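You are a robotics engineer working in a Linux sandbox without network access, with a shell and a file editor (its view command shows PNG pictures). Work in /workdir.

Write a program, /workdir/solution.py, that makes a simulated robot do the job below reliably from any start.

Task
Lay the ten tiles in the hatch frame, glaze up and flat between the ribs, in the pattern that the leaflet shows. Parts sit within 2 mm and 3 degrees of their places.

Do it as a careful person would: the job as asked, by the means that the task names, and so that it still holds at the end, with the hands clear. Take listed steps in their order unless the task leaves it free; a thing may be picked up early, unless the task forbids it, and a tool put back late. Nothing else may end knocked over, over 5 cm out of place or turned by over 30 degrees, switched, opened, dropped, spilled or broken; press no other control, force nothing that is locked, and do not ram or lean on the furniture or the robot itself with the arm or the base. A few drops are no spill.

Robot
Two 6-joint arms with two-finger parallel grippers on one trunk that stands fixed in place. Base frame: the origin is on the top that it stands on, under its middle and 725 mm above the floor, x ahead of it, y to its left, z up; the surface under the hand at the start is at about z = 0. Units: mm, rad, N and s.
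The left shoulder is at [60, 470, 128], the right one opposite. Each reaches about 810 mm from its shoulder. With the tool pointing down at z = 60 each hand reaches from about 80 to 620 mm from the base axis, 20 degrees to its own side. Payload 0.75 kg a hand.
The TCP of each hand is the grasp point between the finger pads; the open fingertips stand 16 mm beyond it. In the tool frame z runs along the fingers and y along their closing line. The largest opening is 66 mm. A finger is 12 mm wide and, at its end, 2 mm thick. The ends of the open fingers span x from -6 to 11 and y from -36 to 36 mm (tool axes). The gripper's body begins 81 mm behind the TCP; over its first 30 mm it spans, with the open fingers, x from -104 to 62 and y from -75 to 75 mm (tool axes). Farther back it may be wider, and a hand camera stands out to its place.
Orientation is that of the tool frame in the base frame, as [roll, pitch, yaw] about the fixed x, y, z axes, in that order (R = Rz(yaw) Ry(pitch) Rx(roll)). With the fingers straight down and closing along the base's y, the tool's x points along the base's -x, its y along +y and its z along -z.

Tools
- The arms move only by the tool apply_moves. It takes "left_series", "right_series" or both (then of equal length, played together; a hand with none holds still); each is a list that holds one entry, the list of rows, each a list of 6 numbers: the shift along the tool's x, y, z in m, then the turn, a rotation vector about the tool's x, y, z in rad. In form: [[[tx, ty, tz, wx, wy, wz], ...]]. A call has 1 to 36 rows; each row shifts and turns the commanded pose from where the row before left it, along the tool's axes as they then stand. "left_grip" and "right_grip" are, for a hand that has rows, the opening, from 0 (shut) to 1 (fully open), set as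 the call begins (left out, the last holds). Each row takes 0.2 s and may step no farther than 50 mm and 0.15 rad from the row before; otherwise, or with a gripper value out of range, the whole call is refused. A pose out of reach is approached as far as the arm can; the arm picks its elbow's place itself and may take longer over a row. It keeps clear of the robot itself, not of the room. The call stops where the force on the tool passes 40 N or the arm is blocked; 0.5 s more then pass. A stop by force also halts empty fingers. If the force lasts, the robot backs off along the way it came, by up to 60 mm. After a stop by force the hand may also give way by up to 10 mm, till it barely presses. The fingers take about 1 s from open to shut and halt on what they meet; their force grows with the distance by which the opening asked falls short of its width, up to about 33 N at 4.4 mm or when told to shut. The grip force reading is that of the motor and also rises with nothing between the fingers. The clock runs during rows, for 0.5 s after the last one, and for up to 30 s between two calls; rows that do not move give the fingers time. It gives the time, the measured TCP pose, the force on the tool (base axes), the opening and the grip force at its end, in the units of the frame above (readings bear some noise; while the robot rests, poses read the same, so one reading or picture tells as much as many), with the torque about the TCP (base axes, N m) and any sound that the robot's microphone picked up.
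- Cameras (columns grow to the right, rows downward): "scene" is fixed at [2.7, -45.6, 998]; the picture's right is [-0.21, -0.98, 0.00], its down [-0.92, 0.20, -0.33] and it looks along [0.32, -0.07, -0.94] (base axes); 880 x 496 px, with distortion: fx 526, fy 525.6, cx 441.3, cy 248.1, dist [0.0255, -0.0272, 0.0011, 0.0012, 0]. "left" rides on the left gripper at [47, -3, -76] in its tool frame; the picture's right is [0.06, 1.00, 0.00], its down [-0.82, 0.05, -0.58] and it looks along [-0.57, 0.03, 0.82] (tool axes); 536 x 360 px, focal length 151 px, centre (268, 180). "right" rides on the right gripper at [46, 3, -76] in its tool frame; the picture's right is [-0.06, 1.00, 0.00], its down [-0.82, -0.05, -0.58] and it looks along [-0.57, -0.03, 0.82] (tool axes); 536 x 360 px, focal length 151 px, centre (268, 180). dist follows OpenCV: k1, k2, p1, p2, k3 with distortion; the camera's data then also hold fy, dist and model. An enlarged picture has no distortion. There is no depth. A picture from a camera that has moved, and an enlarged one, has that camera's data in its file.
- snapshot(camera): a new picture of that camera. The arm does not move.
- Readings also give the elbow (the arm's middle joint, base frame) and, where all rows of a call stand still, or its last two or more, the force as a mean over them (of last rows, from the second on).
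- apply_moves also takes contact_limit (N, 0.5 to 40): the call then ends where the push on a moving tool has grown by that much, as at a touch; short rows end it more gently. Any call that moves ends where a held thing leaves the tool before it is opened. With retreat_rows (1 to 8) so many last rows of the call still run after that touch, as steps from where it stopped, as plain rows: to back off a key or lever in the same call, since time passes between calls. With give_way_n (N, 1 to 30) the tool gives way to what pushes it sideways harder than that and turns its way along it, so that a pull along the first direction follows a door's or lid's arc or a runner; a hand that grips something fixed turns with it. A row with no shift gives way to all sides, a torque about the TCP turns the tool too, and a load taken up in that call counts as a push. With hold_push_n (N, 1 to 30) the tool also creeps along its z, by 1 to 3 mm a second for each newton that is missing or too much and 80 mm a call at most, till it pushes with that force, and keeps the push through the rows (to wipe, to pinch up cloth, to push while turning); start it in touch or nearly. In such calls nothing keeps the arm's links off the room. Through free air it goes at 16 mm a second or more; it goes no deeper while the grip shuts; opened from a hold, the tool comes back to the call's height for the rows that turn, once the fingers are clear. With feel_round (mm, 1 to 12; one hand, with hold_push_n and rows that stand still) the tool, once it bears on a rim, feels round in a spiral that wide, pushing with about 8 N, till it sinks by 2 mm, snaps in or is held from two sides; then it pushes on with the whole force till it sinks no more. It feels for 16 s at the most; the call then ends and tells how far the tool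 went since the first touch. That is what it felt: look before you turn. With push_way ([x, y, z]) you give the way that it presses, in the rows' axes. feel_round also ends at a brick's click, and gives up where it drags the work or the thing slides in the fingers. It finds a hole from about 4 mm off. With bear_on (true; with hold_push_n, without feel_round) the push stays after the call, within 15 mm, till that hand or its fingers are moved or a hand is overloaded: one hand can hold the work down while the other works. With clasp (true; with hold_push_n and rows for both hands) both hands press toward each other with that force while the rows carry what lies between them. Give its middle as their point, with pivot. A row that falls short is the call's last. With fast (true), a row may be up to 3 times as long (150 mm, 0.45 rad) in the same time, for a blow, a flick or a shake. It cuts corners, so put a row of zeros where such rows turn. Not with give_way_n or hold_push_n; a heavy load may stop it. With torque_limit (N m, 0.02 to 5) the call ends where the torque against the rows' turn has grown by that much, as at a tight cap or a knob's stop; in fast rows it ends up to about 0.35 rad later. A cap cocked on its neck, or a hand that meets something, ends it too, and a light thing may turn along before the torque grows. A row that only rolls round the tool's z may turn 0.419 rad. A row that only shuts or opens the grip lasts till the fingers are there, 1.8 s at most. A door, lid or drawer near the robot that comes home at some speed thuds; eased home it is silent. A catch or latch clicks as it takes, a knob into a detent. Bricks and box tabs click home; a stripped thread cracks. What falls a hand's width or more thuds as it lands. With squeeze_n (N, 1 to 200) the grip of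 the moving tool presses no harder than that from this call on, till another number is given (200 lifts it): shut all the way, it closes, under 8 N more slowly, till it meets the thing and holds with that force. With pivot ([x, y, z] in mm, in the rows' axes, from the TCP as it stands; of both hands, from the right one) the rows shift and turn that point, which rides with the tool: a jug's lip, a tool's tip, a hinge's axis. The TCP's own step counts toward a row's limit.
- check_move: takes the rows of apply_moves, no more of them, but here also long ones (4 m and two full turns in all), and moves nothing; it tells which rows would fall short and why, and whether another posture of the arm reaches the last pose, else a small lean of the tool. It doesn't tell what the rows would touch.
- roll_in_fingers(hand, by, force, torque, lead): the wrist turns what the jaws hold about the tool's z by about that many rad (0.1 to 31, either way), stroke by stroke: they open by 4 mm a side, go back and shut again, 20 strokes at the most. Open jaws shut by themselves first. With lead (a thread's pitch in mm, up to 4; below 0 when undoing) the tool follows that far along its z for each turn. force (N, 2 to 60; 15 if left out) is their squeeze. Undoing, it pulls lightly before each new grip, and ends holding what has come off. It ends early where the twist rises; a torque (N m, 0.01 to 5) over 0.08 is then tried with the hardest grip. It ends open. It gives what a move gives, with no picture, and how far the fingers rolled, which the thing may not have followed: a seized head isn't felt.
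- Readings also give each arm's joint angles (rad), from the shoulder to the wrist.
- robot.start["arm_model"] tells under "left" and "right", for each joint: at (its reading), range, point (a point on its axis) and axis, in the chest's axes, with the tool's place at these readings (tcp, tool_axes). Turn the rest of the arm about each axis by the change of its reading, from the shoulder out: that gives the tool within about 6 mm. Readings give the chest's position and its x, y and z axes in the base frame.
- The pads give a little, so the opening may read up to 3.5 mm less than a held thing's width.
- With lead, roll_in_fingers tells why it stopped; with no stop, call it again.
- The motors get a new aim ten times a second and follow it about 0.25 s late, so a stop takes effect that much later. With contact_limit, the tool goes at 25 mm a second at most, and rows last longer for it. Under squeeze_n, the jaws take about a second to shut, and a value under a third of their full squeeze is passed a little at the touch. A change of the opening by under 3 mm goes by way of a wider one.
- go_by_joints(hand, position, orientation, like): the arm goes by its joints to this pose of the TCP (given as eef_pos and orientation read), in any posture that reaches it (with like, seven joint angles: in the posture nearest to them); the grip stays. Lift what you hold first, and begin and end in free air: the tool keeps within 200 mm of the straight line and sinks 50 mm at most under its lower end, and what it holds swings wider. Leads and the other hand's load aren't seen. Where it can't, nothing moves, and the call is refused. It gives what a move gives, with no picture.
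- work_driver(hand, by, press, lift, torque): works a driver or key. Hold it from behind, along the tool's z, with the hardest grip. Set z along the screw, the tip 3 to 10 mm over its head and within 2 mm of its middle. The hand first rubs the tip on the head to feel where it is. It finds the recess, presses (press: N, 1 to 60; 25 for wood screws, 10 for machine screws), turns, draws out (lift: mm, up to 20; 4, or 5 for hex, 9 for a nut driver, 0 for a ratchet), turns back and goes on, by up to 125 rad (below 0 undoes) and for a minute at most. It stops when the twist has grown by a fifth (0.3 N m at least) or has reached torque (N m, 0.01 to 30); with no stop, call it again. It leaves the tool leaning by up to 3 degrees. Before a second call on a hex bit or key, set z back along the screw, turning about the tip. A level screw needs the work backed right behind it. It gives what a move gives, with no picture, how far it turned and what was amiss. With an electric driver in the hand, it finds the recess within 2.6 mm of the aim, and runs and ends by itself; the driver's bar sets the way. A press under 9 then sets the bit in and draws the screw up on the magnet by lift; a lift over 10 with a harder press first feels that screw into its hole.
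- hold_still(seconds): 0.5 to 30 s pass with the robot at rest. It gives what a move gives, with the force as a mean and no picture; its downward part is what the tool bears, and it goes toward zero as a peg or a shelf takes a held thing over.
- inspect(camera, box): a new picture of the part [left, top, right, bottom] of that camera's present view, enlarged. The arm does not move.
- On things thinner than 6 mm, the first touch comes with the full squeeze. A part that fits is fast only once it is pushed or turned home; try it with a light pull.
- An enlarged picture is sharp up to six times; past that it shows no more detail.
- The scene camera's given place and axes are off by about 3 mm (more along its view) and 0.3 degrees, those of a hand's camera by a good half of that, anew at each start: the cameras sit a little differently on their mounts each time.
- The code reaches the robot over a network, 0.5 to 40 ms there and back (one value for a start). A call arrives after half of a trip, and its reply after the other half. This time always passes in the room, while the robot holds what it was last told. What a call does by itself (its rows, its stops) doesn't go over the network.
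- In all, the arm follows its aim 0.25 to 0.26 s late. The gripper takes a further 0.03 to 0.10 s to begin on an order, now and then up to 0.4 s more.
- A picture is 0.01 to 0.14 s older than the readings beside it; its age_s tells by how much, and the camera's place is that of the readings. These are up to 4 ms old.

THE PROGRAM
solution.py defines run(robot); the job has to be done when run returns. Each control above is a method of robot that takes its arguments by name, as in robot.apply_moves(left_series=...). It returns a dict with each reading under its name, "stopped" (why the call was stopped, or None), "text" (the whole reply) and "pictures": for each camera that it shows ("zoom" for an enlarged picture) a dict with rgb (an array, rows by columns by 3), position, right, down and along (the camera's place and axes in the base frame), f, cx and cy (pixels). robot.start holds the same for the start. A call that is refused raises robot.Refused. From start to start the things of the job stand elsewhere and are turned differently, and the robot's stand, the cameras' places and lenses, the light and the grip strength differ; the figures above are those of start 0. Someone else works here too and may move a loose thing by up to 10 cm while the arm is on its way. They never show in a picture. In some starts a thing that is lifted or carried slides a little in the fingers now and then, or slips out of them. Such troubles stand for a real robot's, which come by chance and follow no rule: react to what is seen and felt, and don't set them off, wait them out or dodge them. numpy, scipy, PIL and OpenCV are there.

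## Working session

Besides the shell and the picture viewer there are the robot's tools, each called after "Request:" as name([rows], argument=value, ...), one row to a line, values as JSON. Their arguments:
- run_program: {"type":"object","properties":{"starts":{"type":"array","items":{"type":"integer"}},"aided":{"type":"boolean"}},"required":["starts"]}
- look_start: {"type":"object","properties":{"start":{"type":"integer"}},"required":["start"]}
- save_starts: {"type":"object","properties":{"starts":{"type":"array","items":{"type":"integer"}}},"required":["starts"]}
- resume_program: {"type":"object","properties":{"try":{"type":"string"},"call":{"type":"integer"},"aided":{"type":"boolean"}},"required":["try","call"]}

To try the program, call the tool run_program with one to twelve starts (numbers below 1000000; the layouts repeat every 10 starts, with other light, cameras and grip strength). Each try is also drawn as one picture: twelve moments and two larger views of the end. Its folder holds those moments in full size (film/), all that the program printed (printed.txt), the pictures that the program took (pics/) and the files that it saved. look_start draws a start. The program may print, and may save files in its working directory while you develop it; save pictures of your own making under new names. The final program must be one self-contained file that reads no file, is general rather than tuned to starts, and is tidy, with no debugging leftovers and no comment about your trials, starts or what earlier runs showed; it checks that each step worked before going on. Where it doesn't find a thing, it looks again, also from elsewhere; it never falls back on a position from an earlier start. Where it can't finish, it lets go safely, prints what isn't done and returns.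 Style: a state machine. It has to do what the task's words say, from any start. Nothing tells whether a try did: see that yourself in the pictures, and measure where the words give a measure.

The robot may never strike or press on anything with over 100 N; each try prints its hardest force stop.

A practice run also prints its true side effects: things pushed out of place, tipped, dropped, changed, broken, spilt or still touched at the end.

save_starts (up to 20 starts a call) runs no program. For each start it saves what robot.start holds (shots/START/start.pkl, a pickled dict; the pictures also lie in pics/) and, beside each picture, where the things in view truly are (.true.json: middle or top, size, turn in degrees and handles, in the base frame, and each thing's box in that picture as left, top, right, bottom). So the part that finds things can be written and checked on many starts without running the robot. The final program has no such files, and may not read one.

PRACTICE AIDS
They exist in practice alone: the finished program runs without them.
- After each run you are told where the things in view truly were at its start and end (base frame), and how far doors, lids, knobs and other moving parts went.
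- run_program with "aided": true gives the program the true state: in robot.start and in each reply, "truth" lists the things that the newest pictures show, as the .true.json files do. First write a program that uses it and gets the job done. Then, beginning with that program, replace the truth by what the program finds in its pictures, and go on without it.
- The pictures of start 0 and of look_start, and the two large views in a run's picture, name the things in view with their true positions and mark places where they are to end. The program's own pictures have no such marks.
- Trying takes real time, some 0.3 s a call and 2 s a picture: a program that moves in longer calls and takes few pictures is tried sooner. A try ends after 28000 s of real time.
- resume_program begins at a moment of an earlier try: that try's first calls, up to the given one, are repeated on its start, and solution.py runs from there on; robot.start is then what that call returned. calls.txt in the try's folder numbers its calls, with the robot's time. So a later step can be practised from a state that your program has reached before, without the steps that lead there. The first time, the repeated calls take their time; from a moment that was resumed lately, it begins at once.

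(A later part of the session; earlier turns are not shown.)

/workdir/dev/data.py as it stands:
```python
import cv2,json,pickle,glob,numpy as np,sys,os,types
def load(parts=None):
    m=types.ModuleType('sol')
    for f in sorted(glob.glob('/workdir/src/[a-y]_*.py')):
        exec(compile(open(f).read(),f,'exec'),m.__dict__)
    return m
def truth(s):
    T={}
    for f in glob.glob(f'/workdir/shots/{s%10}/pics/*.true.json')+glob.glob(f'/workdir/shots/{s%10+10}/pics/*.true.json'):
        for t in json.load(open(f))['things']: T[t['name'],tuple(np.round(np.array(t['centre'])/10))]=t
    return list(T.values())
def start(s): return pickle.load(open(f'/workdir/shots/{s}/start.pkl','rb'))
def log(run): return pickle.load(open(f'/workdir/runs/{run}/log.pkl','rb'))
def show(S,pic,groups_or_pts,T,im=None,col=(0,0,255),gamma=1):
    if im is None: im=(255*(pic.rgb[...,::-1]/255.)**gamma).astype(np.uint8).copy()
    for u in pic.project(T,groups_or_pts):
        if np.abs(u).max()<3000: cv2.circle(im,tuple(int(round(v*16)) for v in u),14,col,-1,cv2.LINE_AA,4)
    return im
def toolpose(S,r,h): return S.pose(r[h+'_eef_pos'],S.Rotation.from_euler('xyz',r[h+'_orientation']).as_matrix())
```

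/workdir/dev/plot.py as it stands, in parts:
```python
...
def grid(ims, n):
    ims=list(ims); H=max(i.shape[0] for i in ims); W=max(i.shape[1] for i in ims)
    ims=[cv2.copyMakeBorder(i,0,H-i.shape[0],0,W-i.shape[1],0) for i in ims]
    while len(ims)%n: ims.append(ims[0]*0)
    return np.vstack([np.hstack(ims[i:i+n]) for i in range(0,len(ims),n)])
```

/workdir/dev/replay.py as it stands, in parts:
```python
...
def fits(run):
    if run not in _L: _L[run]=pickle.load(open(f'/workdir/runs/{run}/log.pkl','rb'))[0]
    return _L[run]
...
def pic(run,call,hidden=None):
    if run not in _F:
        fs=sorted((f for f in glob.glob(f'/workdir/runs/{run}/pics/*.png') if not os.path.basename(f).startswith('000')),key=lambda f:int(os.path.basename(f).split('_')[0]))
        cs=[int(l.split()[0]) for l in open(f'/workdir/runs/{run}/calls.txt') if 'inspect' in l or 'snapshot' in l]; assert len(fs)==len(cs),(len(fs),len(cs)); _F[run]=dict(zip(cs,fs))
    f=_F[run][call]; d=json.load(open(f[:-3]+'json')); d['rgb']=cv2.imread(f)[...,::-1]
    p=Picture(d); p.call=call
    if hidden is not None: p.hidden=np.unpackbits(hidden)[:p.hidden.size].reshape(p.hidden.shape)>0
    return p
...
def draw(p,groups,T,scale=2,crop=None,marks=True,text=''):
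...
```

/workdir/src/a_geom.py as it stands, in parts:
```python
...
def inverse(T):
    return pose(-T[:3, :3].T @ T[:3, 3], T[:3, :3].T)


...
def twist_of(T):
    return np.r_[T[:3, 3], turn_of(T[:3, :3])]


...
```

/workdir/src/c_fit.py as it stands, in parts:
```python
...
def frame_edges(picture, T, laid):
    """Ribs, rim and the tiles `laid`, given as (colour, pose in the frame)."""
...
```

```bash
cd /workdir/dev; cat > t.py <<'E'
from replay import *
ims=[]
for run,call in [('010_start14',442),('010_start14',498),('010_start16',331),('010_start16',492),('010_start16',585),('010_start14',616)]:
    es=[e for e in fits(run) if e['name']=='fit_frame' and e['call']==call]; e=max(es,key=lambda e:e['fit'][3]-.6*e['fit'][2])
    st,spread,laid=e['args'][:3]; p=pic(run,call,e['hidden']); T=e['fit'][0]
    print(run,call,['%.0f/%.0f'%(x['fit'][3],x['fit'][2]) for x in es],twist_of(inverse(es[0]['args'][0])@T)*DEG)
    ims.append(cv2.resize(draw(p,frame_edges(p,T,laid),T,2,None,True,f'{run[-7:]} {call}'),None,fx=.62,fy=.62,interpolation=cv2.INTER_AREA))
cv2.imwrite('../v/a.png',grid(ims,2))
E
python3 t.py
```

```text
010_start14 442 ['69/102', '71/104', '71/106', '55/108'] [-0.9  1.2 -0.2 -0.1  0.6 -0.4]
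010_start14 498 ['62/88', '69/99', '68/97', '69/98'] [ 0.2 -6.3  3.2 -1.  -0.7 -0.6]Traceback (most recent call last):
  File "/workdir/dev/t.py", line 4, in <module>
    es=[e for e in fits(run) if e['name']=='fit_frame' and e['call']==call]; e=max(es,key=lambda e:e['fit'][3]-.6*e['fit'][2])
                                                                               ~~~^^^^^^^^^^^^^^^^^^^^^^^^^^^^^^^^^^^^^^^^^^^^
ValueError: max() iterable argument is empty
```

```bash
cd /workdir/dev; sed -i "s/^    es=\[e/    call=max(e['call'] for e in fits(run) if e['name']=='fit_frame' and e['call']<=call); es=[e/" t.py; python3 t.py
```

```text
010_start14 442 ['69/102', '71/104', '71/106', '55/108'] [-0.9  1.2 -0.2 -0.1  0.6 -0.4]
010_start14 498 ['62/88', '69/99', '68/97', '69/98'] [ 0.2 -6.3  3.2 -1.  -0.7 -0.6]
010_start16 330 ['48/81', '50/85', '40/86', '40/79', '40/81'] [-0.1 -0.   0.   0.3 -0.2  0.1]
010_start16 491 ['45/68', '49/69', '32/56', '43/112', '37/68'] [-0.1 -0.1  0.6  0.4 -0.8 -0. ]
010_start16 585 ['29/60', '33/56', '33/62', '34/57'] [-8.3 -0.3  2.4 -0.   1.7  3.3]
010_start14 616 ['46/68', '54/78', '52/75', '47/69'] [ 0.6 -0.   0.8 -2.1 -1.6  0.5]
```

View /workdir/v/a.png

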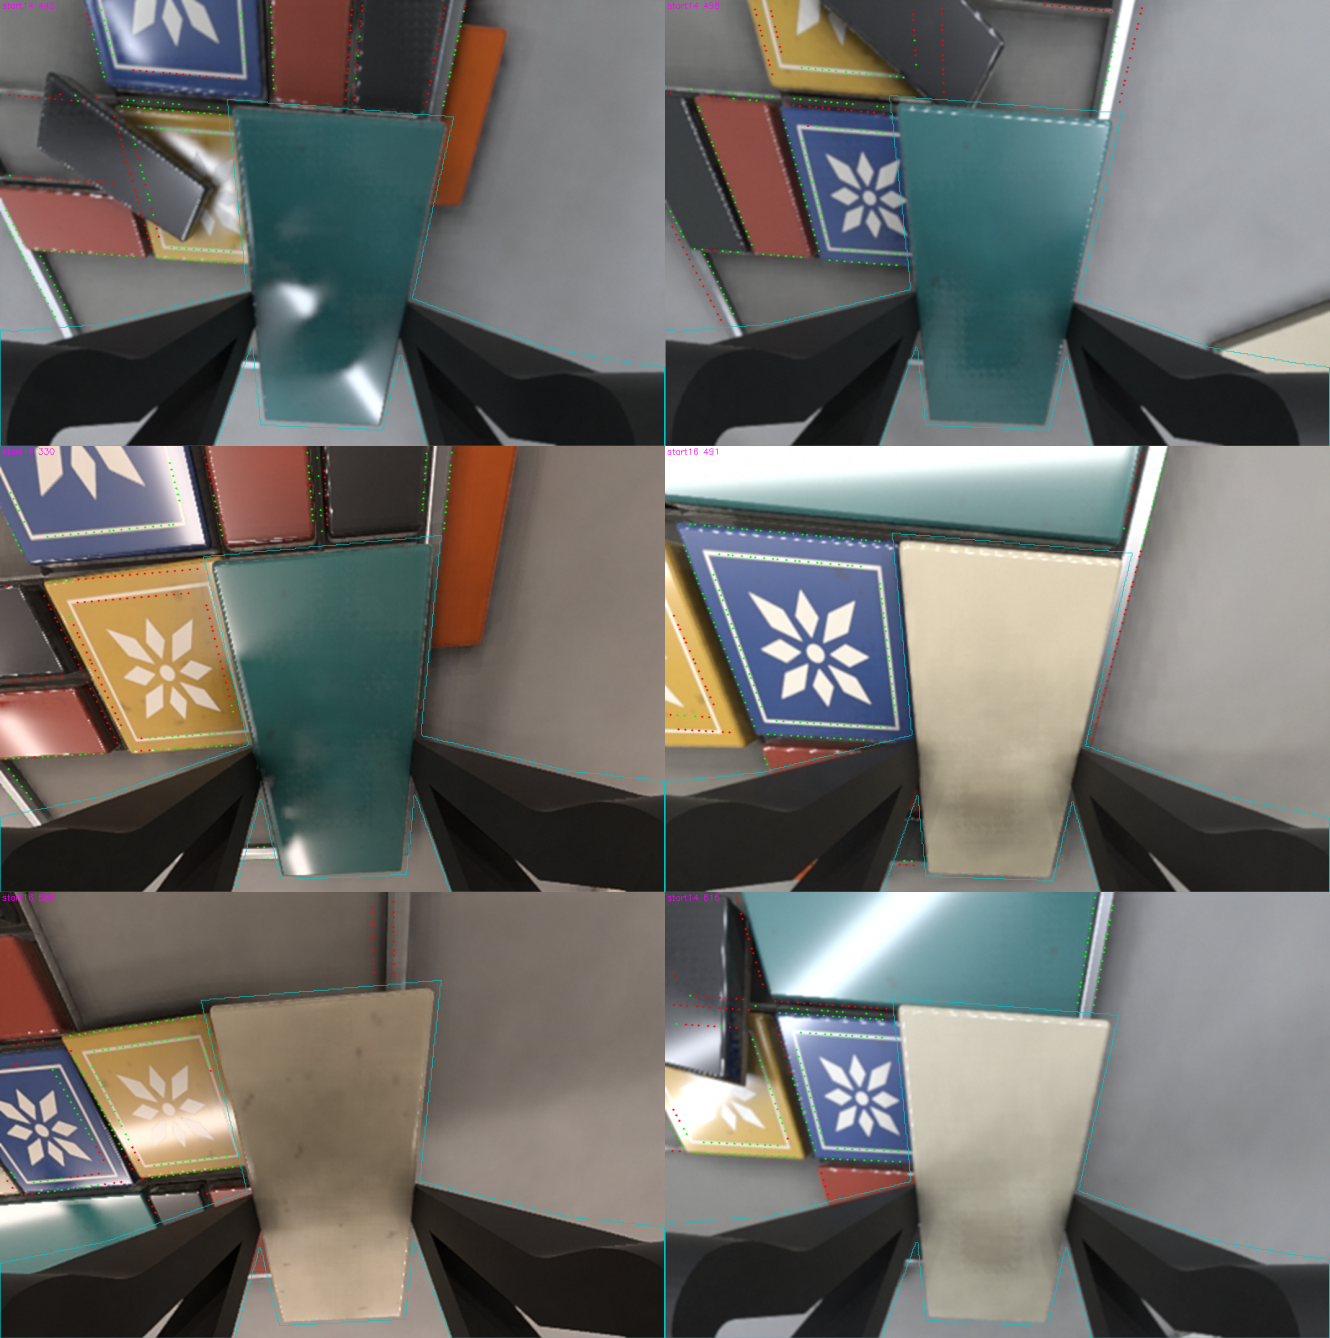

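```bash
cd /workdir/runs; awk '$1>=238 && $1<=262' 010_start16/log.txt | sed -E 's/ +/ /g; s/sd \[.*//' | cut -c1-130; echo; awk '$1>=192 && $1<=204' 010_start11/log.txt | sed -E 's/ +/ /g; s/sd \[.*//' | cut -c1-130
```

```text
 238 349 drive r [-0.9 -0.3 2. ] miss [-0.6 0.2 -1.5] at [ 446.5 -316.2 4.1] gap 66.0
 239 350 drive r [ 0.6 -0.2 1.5] miss [-0.3 -0.5 -0.3] at [ 446.8 -316.9 5.3] gap 66.0
 240 350 tile 34/35 moved [ 0.2 0.1 0.1 0.2 -0.1 0.1]
 242 354 drive r [-0.2 0.7 39.8] miss [ 1.9 0.2 -0.3] at [ 448.7 -316.5 45. ] gap 48.0
 242 354 CARRY_OVER hand in tile [ 0. 0.3 4.6 -0.5 0.5 90. ] gap 48.0
 243 358 drive r [-184.4 379.4 10.6] miss [ 0.7 -0.2 1.4] at [266. 63.2 54.4] gap 48.0
 244 358 tile 19/19 moved [-0. -0.1 -0.1 0.3 -0. -0.1]
 244 358 tile 19/20 moved [ 0. -0.1 -0.2 2.3 -0.1 -0.1]
 244 358 frame 145/150 moved [-2.1 0.3 0.1 -0.3 -0.3 0.4]
 244 358 BIAS [-2.2 0.9]
 244 358 LAY hand in tile [ 0. 0.4 4.7 -0.7 0.8 90.1] gap 48.0
 245 360 drive r [ 2.4 0.2 -25.8] miss [0.5 0.9 0.9] at [268.7 64.3 29.4] gap 48.0
 246 360 tile 17/19 moved [-0. -0.1 -0. 0.1 -0.1 -0.2]
 246 360 tile 17/20 moved [ 0. -0.1 -0.3 2.8 -0.1 -0.2]
 246 360 frame 136/139 moved [ 0.2 0.2 -0.2 0. -0.1 -0.1]
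 246 360 offset 0.96 16.1 16.3 [-0.1 -1. 16.2 -0.4 0. -0. ]
 247 362 drive r [-0.4 -0.9 -9.7] miss [-0. 0.8 -1.3] at [268.3 64.3 18.3] gap 48.0
 248 362 tile 17/19 moved [-0. -0. 0. 0. -0.1 -0.2]
 248 362 tile 17/20 moved [-0. -0. 0. -0. -0.2 -0.2]
 248 362 frame 118/124 moved [-0.1 0.1 -0.1 0.1 -0.1 0. ]
 248 362 offset 0.69 5.2 5.4 [ 0.3 -0.7 5.3 -0.1 -0.1 0.1]
 249 363 drive r [ 0.1 -0.7 1.1] miss [ 0. -0.1 -0.7] at [268.4 63.4 18.8] gap 48.0
 250 363 tile 17/19 moved [-0. -0. -0. 0.1 -0.1 -0.2]
 250 363 tile 19/21 moved [ -0. 0.5 1.9 -11.3 -0.1 -0.3]
 250 363 surprise 47.1 [ -0. 0.5 1.9 -11.3 -0.1 -0.3] 
 250 363 frame 121/128 moved [ 0. -0.2 0.3 0. -0. -0.1]
 250 363 offset 0.93 5.1 9.7 [ -0.2 0.7 7.4 -11.4 -0. 0. ]
 251 366 drive r [ -3.9 -8.5 -27.5] miss [ 3.4 7. 25.4] at [268.1 61.9 17.2] gap 48.0
 252 368 drive r [ -4.5 -9.8 -26.9] miss [ 4.3 9.4 27.1] at [267.7 61.3 17.4] gap 48.0
 253 370 drive r [ -4.7 -11.6 -26.7] miss [ 4.1 11. 27. ] at [266.8 60.6 17.6] gap 48.0
 254 372 drive r [ -4.6 -13.7 -26.7] miss [ 2.2 9.1 27.1] at [264.3 55.9 18.2] gap 48.0
 255 373 drive r [ -3.2 -16. -26.3] miss [-0.3 9.2 25.7] at [260.7 49.1 17.8] gap 48.0
 256 373 tile 15/22 moved [-0.1 0.3 0.1 -0.1 -0. -0.1]
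 256 373 tile 18/22 moved [ 0. -1.4 1.9 -5.2 -0. 0.1]
 256 373 surprise 11.0 [ 0. -1.4 1.9 -5.2 -0. 0.1] 
 256 373 frame 62/184 moved [ 0.3 1.1 -0. 0. -0.1 0.6]
 256 373 frame 99/180 moved [ 1.2 -1.9 -1.2 -0.1 0.6 2.6]
 256 373 frame 88/116 moved [-0.8 -4.6 6.4 0.3 0.4 -0.1]
 256 373 frame 83/108 moved [ 2.2 -2.3 0.8 0.9 -2. -0.4]
 256 373 frame 83/124 moved [-0.3 -5.4 -0.3 -1.1 -0.5 -0. ]
 256 373 offset 4.15 9.3 10.1 [ 2.8 3.9 9.7 -0.2 -0.8 -0.5]
 257 378 drive r [ -3.2 -16.3 -25.5] miss [ 0.2 4.7 19.4] at [257.5 37.7 12.9] gap 48.0
 258 380 STOPPED stopped in row 5 (right hand): the force on the tool passed its limit at 40 N (the readings are from after the st
 258 380 RECOVER 
 260 383 drive r [ -4.6 -11.1 29.8] miss [ 0.3 4.5 15.6] at [254.8 26.9 60.4] gap 47.9
 261 383 tile 18/21 moved [-0. -1.3 0.3 0.3 -0.1 -0.4]
 261 383 tile 20/21 moved [-0. -1.6 -1.2 6.7 -0.2 -0.4]
 261 383 surprise 34.1 [-0. -1.6 -1.2 6.7 -0.2 -0.4] 
 261 383 CARRY_OVER hand in tile [ 0. 1.3 3.7 3.4 -2.8 90.6] gap 47.9
 262 384 drive r [ 6.9 24.8 -9.5] miss [-0.3 0.6 5. ] at [261.5 52.4 55.1] gap 47.9

 192 266 drive r [-0.1 -0.8 -8.3] miss [0.2 0.8 8.3] at [ 334.6 -110.5 14. ] gap 47.7
 193 267 drive r [-0.2 -0.8 -8.3] miss [0.2 0.8 8.3] at [ 334.5 -110.4 14. ] gap 47.7
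 194 267 tile 43/43 moved [ 0. 0. 0.3 -0.1 0.1 0.2]
 194 267 tile 44/44 moved [ 0. -0. 0.5 -0.7 0.2 0.2]
 194 267 frame 123/139 moved [-0.1 0. -0. -0. 0.1 -0. ]
 194 267 offset 0.79 11.9 12.3 [ 0.7 0.1 12.1 -0.2 -0.3 -0.5]
 195 269 drive r [-0. -0.7 -7.9] miss [0. 0.7 7.9] at [ 334.5 -110.4 14. ] gap 47.7
 196 270 drive r [-0. -0.7 -7.9] miss [0. 0.8 8. ] at [ 334.5 -110.3 14.1] gap 47.7
 197 272 drive r [-0. -0.8 -8. ] miss [0.1 0.8 7.9] at [ 334.6 -110.4 14. ] gap 47.7
 198 273 drive r [-0.1 -0.8 -7.9] miss [0.2 0.9 7.9] at [ 334.6 -110.3 14. ] gap 47.7
 199 274 drive r [-0.2 -0.9 -7.9] miss [0.2 0.9 7.9] at [ 334.6 -110.3 14. ] gap 47.7
 200 274 tile 43/43 moved [ 0. 0. 0.2 -0.1 0.1 0.2]
 200 274 tile 44/44 moved [ 0. -0. 0.4 -0.6 0.2 0.2]
 200 274 frame 120/139 moved [-0. 0. 0. -0. -0. -0.]
 200 274 offset 0.92 11.9 12.2 [ 0.8 0.1 12.1 -0.2 -0.2 -0.5]
 201 276 drive r [-0.1 -0.9 -7.9] miss [0.1 0.8 7.8] at [ 334.7 -110.3 13.9] gap 47.9
 202 277 drive r [-0.1 -0.8 -7.8] miss [0.1 0.9 7.8] at [ 334.7 -110.2 13.9] gap 47.9
 203 278 STOPPED stopped in row 4 (right hand): the force on the tool passed its limit at 40 N (the readings are from after the st
 203 278 RECOVER 
```

```bash
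cd /workdir; ls; ls src dev; wc -l src/*
```

```text
__pycache__
dev
pics
runs
shots
solution.py
src
start0
v
dev:
an1.py
an2.py
an3.py
an4.py
an5.py
an6.py
an7.py
base.py
brief.py
build.sh
data.py
exp_ctl.py
exp_off.py
fit0.py
foot.py
kin.py
leaf.py
plot.py
replay.py
st1.py
st2.py
st3.py
story.py
t.py
t_cal.py
t_drive.py
t_find.py
t_fing.py
t_frame.py
t_plan.py
t_res.py
t_tile.py

src:
a_geom.py
b_find.py
c_fit.py
d_arm.py
e_plan.py
f_job.py
  169 src/a_geom.py
  137 src/b_find.py
  311 src/c_fit.py
  355 src/d_arm.py
  178 src/e_plan.py
  469 src/f_job.py
 1619 total
```

```bash
cd /workdir; cat src/a_geom.py src/b_find.py
```

```text
"""Lays ten tiles in the hatch frame in the leaflet's pattern.

The scene camera tells roughly where things lie. Every grasp and every release is then aimed with
the hand's own camera, by fitting the known outlines of tile, frame and fingers to its pictures.
Units: mm, rad, s. Poses are 4 x 4 matrices; a twist is [shift, rotation vector].
"""
from collections import namedtuple
from copy import copy
from itertools import product

import cv2
import numpy as np
from scipy.ndimage import gaussian_filter1d, grey_opening
from scipy.spatial.transform import Rotation

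# ---------------------------------------------------------------- the job

# Tile and frame axes: origin under the middle, x along the long side, z up.
# The frame's y points to its orange tab.
THICK = 10.0
SIZES = {"yellow": (49, 49), "blue": (49, 49), "black": (49, 23), "red": (49, 23),
         "teal": (101, 49), "cream": (101, 49)}
ROUNDING = 1.45  # of a tile's top edges
FLANK = 7.5  # the height of its sides that shows from above
BORDER = 5.05  # from a square tile's side to its white line
FLOOR, RIDGE, RIM = 8.4, 12.0, 13.4
CREST, WALL = 11.0, 11.7  # heights of a rib's light line, and of the top of the rim's inner wall
INNER = (103.1, 77.1)
OUTER = (109.0, 83.0)
RIBS = [((-52, -26), (-52, 78)), ((0, -78), (0, 78)), ((52, -78), (52, 26)),
        ((26, -78), (26, -26)), ((-52, 26), (104, 26)), ((-104, -26), (52, -26)),
        ((-52, 52), (0, 52))]

# The places, in the leaflet's order.
Slot = namedtuple("Slot", "colour x y yaw")
QUARTER = np.pi / 2
SLOTS = [Slot("yellow", 26, 0, 0), Slot("blue", -26, 0, 0),
         Slot("black", -26, 65, 0), Slot("red", -26, 39, 0),
         Slot("red", 39, -52, QUARTER), Slot("black", 13, -52, QUARTER),
         Slot("teal", 52, 52, 0), Slot("teal", -52, -52, 0),
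         Slot("cream", -78, 26, QUARTER), Slot("cream", 78, -26, QUARTER)]


# ---------------------------------------------------------------- poses

def turn(vector):
    return Rotation.from_rotvec(vector).as_matrix()


def turn_of(matrix):
    return Rotation.from_matrix(matrix).as_rotvec()


def pose(position=(0, 0, 0), rotation=np.eye(3)):
    T = np.eye(4)
    T[:3, :3], T[:3, 3] = rotation, position
    return T


def flat(x, y, yaw, z=0.0):
    return pose((x, y, z), turn((0, 0, yaw)))


def raised(T, height):
    return pose((0, 0, height)) @ T


def inverse(T):
    return pose(-T[:3, :3].T @ T[:3, 3], T[:3, :3].T)


def twist(x):
    return pose(x[:3], turn(x[3:]))


def twist_of(T):
    return np.r_[T[:3, 3], turn_of(T[:3, :3])]


def carry(T, points):
    return np.asarray(points, float) @ T[:3, :3].T + T[:3, 3]


def yaw_of(T):
    return np.arctan2(T[1, 0], T[0, 0])


def wrapped(angle):
    return (angle + np.pi) % (2 * np.pi) - np.pi


def level(T, z=0.0):
    return flat(*T[:2, 3], yaw_of(T), z)


def apart(A, B):
    """Distance of two poses, seen from above."""
    return np.linalg.norm(A[:2, 3] - B[:2, 3])


def slot_pose(slot):
    return flat(slot.x, slot.y, slot.yaw, FLOOR)


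def corners(half, z=0.0):
    return np.array([[a * half[0], b * half[1], z] for a, b in ((-1, -1), (1, -1), (1, 1), (-1, 1))])


def outline(half, z=0.0):
    points = corners(half, z)
    return list(zip(points, np.roll(points, -1, 0)))


def along(segments, step, inset=0.0):
    """Evenly spaced points on line segments, with the segments' directions."""
    points, ways = [], []
    for a, b in segments:
        a, b = np.array(a, float), np.array(b, float)
        way = (b - a) / np.linalg.norm(b - a)
        a, b = a + inset * way, b - inset * way
        count = max(1, round(np.linalg.norm(b - a) / step))
        points += [a + (b - a) * (k + 0.5) / count for k in range(count)]
        ways += [way] * count
    return np.array(points), np.array(ways)


# ---------------------------------------------------------------- pictures

class Picture:
    """A picture with its lens. `hidden` marks the pixels that the fingers cover."""

    def __init__(self, data):
        self.rgb = np.asarray(data["rgb"], np.float32)
        self.f = np.array([data["f"], data.get("fy", data["f"])])
        self.centre = np.array([data["cx"], data["cy"]]) - 0.5
        self.dist = data.get("dist")
        u, _, vt = np.linalg.svd(np.array([data["right"], data["down"], data["along"]]).T)
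        self.place = pose(data["position"], u @ vt)
        self.hidden = np.zeros(self.rgb.shape[:2], bool)

    def grey(self):
        """The colour of the light: that of the picture's least coloured parts."""
        light = (self.rgb[::5, ::5].reshape(-1, 3) / 255) ** 2.2
        light = light[(light.min(1) > 0.04) & (light.max(1) < 0.9)]
        shares, grey = light / light.mean(1, keepdims=True), np.ones(3)
        for limit in (0.3, 0.15, 0.08):
            near = shares[np.abs(shares - grey).max(1) < limit]
            grey = np.median(near, 0) if len(near) else grey
        return grey

    def project(self, T, points):
        """Pixels of the points of a thing whose pose in the camera's axes is T."""
        X = carry(T, points)
        u = np.clip(X[..., :2] / np.maximum(X[..., 2:], 1.0), -8, 8)
        if self.dist is not None:
            k1, k2, p1, p2, k3 = self.dist
            x, y = u[..., 0], u[..., 1]
            r2 = x * x + y * y
            held = np.minimum(r2, 1.5)
            gain = 1 + held * (k1 + held * (k2 + held * k3))
            u = np.stack([x * gain + 2 * p1 * x * y + p2 * (r2 + 2 * x * x),
                          y * gain + 2 * p2 * x * y + p1 * (r2 + 2 * y * y)], -1)
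        return u * self.f + self.centre

    def sample(self, pixels):
        """Colours at a 2-d array of pixels; NaN where nothing is seen."""
        image = np.where(self.hidden[..., None], np.float32(np.nan), self.rgb)
        return cv2.remap(image, pixels.astype(np.float32), None, cv2.INTER_LINEAR,
                         borderMode=cv2.BORDER_CONSTANT, borderValue=(np.nan,) * 3)


# ---------------------------------------------------------------- finding things roughly

TABLE = (60, 630, -720, 720)  # the part of the table that is searched: x from, to, y from, to
# Hue, its allowance and the range of saturation, of the log colour against the table's grey.
HUES = {"teal": (179, 25, 0.2, 9), "blue": (116, 28, 0.1, 9), "red": (-13, 15, 0.22, 9),
        "yellow": (-75, 20, 0.19, 9), "cream": (-75, 30, 0.06, 0.26), "orange": (-45, 14, 0.4, 9)}


class Plan:
    """A picture redrawn as a map of the table, seen from straight above."""

    def __init__(self, picture, camera, area=TABLE, step=2.0, height=8.0):
        self.origin, self.step = np.array([area[0], area[2]]), step
        self.camera, self.height = camera, height
        x, y = np.meshgrid(np.arange(area[0], area[1], step), np.arange(area[2], area[3], step))
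        points = np.dstack([x, y, np.full_like(x, height)])
        rgb = picture.sample(picture.project(inverse(camera), points))
        self.seen = np.isfinite(rgb[..., 0]) & (carry(inverse(camera), points)[..., 2] > 20)
        self.log = np.log(np.nan_to_num(rgb) + 2)
        known = self.log[self.seen]
        if len(known):
            bright = known.mean(1)
            self.log -= np.median(known[bright >= np.percentile(bright, 35)], 0)
        smooth = cv2.GaussianBlur(self.log, (0, 0), 0.8)
        red, blue = smooth[..., 0] - smooth[..., 1], smooth[..., 2] - smooth[..., 1]
        self.hue, self.saturation = np.degrees(np.arctan2(blue, red)), np.hypot(red, blue)
        self.value = smooth.mean(2)

    def mask(self, colour):
        if colour == "black":
            return self.seen & (self.value < -0.55) & (self.saturation < 0.2)
        hue, allowance, low, high = HUES[colour]
        return (self.seen & (np.abs((self.hue - hue + 180) % 360 - 180) < allowance)
                & (self.saturation > low) & (self.saturation < high)
                & (self.value > (-0.05 if colour == "cream" else -1.2)))

    def at(self, layer, points):
        cells = np.round((points[:, :2] - self.origin) / self.step).astype(int)
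        cells = np.clip(cells, 0, np.array(layer.shape[1::-1]) - 1)
        return layer[cells[:, 1], cells[:, 0]]

    def patches(self, colour):
        """Pose, size and fullness of the rectangles round the patches of one colour."""
        mask = self.mask(colour).astype(np.uint8)
        brush = np.ones((int(5 / self.step) | 1,) * 2, np.uint8)
        if colour in ("blue", "yellow"):
            mask = cv2.morphologyEx(mask, cv2.MORPH_CLOSE, brush, iterations=2)
        mask = cv2.morphologyEx(mask, cv2.MORPH_OPEN, brush)
        for contour in cv2.findContours(mask, cv2.RETR_EXTERNAL, cv2.CHAIN_APPROX_SIMPLE)[0]:
            centre, size, angle = cv2.minAreaRect(contour)
            if min(size) * self.step > 6:
                yaw = np.radians(angle + (90 if size[0] < size[1] else 0))
                yield (flat(*(self.origin + self.step * np.array(centre)), yaw),
                       self.step * (np.sort(size)[::-1] + 1),
                       cv2.contourArea(contour) / (size[0] * size[1]))

    def tiles(self, colour, slack=1.0):
        """Poses of the tiles of one colour that are seen whole, the likeliest first."""
        size, found = np.array(SIZES[colour]), []
        for place, extent, fullness in self.patches(colour):
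            excess, flank = extent - size - 2, 6 * apart(place, self.camera) / self.camera[2, 3]
            misfit = np.abs(excess - np.clip(excess, 0, flank)) / (5 + 0.09 * size) / slack
            if misfit.max() > 1 or fullness < 0.68:
                continue
            ring = carry(place, along(outline(extent / 2 + 7), 5)[0])
            light = self.at(self.seen, ring) & (self.at(self.value, ring) > -0.5)
            if light.mean() > (0.8 if colour == "black" else 0.5):
                found.append((misfit.sum() + 4 * (2 - fullness - light.mean()), place))
        return [place for _, place in sorted(found, key=lambda entry: entry[0])]

    def share(self, colour, place):
        """How much of a tile at `place` would show its colour, of all that is seen of it."""
        points = carry(place, np.vstack([along(outline(np.array(SIZES[colour]) * k), 4)[0] for k in (0.2, 0.4)]))
        return self.at(self.mask(colour), points).sum() / max(8, self.at(self.seen, points).sum())

    def guesses(self, colour, known):
        """Poses at which a tile best covers what shows of its colour, apart from the `known` tiles.
        This also finds one that gleams, is cut off or lies against others."""
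        def box(tile, place, margin):
            points = carry(place, corners(np.array(SIZES[tile]) / 2 + margin))[:, :2]
            return np.round(points / self.step).astype(np.int32)

        layer = np.where(self.seen, self.mask(colour), 0.3).astype(np.float32)
        for other, place in known:
            if other == colour:
                cv2.fillConvexPoly(layer, box(other, pose((*-self.origin, 0)) @ place, 2), 0.2)
        reach, scores = int(70 / self.step), []
        yaws = np.arange(24) * np.pi / 24
        for yaw in yaws:
            inner, outer = (cv2.fillConvexPoly(np.zeros((2 * reach + 1,) * 2, np.float32),
                                               box(colour, flat(0, 0, yaw), margin) + reach, 1) for margin in (0, 9))
            scores.append(cv2.filter2D(layer, -1, inner / inner.sum() - (outer - inner) / (outer - inner).sum()))
        best, found = np.max(scores, 0), []
        while best.max() > 0.33 and len(found) < 3:
            row, column = np.unravel_index(best.argmax(), best.shape)
            yaw = yaws[np.argmax([score[row, column] for score in scores])]
            found.append(flat(*(self.origin + self.step * np.array([column, row])), yaw, self.height - THICK))
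            cv2.circle(best, (int(column), int(row)), int(0.6 * SIZES[colour][0] / self.step), 0, -1)
        return found

    def frame(self):
        """The frame's pose, from its orange tab and the straight edges that go with it."""
        field = edge_field(self.log, ~self.seen, 0.7)
        points, ways = along(frame_lines(), 8)
        shifts = np.mgrid[-15:16:3, -15:16:3].reshape(2, -1).T
        best, best_score = None, 0.3
        for tab, extent, _ in self.patches("orange"):
            if not 20 < extent[0] < 70 or extent[1] > 35:
                continue
            for yaw in np.radians(np.arange(0, 360, 2)):
                if abs(np.cos(yaw - yaw_of(tab))) < 0.8:
                    continue
                place = flat(*tab[:2, 3], yaw) @ pose((0, -OUTER[1] - 9, 0))
                spots = (carry(place, points)[:, :2] + shifts[:, None]).reshape(-1, 2)
                twice = 2 * (yaw + np.arctan2(ways[:, 1], ways[:, 0]))
                scores = -(self.at(field, spots).reshape(len(shifts), -1, 2)
                           * np.c_[np.cos(twice), np.sin(twice)]).sum(2).mean(1)
                if scores.max() > best_score:
                    best, best_score = pose((*shifts[scores.argmax()], 0)) @ place, scores.max()
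        return best


def frame_lines():
    ribs = [((*a, RIDGE - 1.5), (*b, RIDGE - 1.5)) for a, b in RIBS]
    return ribs + outline(np.add(INNER, OUTER) / 2, RIM - 1)


def edge_field(log, hidden, blur):
    """For each pixel, the doubled direction across its edge, of length 0 (none) to 1 (clear)."""
    smooth = cv2.GaussianBlur(log, (0, 0), blur)
    gx, gy = cv2.Sobel(smooth, cv2.CV_32F, 1, 0) / 8, cv2.Sobel(smooth, cv2.CV_32F, 0, 1) / 8
    xx, yy, xy = (gx * gx).mean(2), (gy * gy).mean(2), (gx * gy).mean(2)
    field = np.dstack([xx - yy, 2 * xy]) / (xx + yy + 0.012 ** 2)[..., None]
    field[cv2.dilate(hidden.astype(np.uint8), np.ones((5, 5))) > 0] = 0
    return cv2.GaussianBlur(field, (0, 0), 1.2)
```

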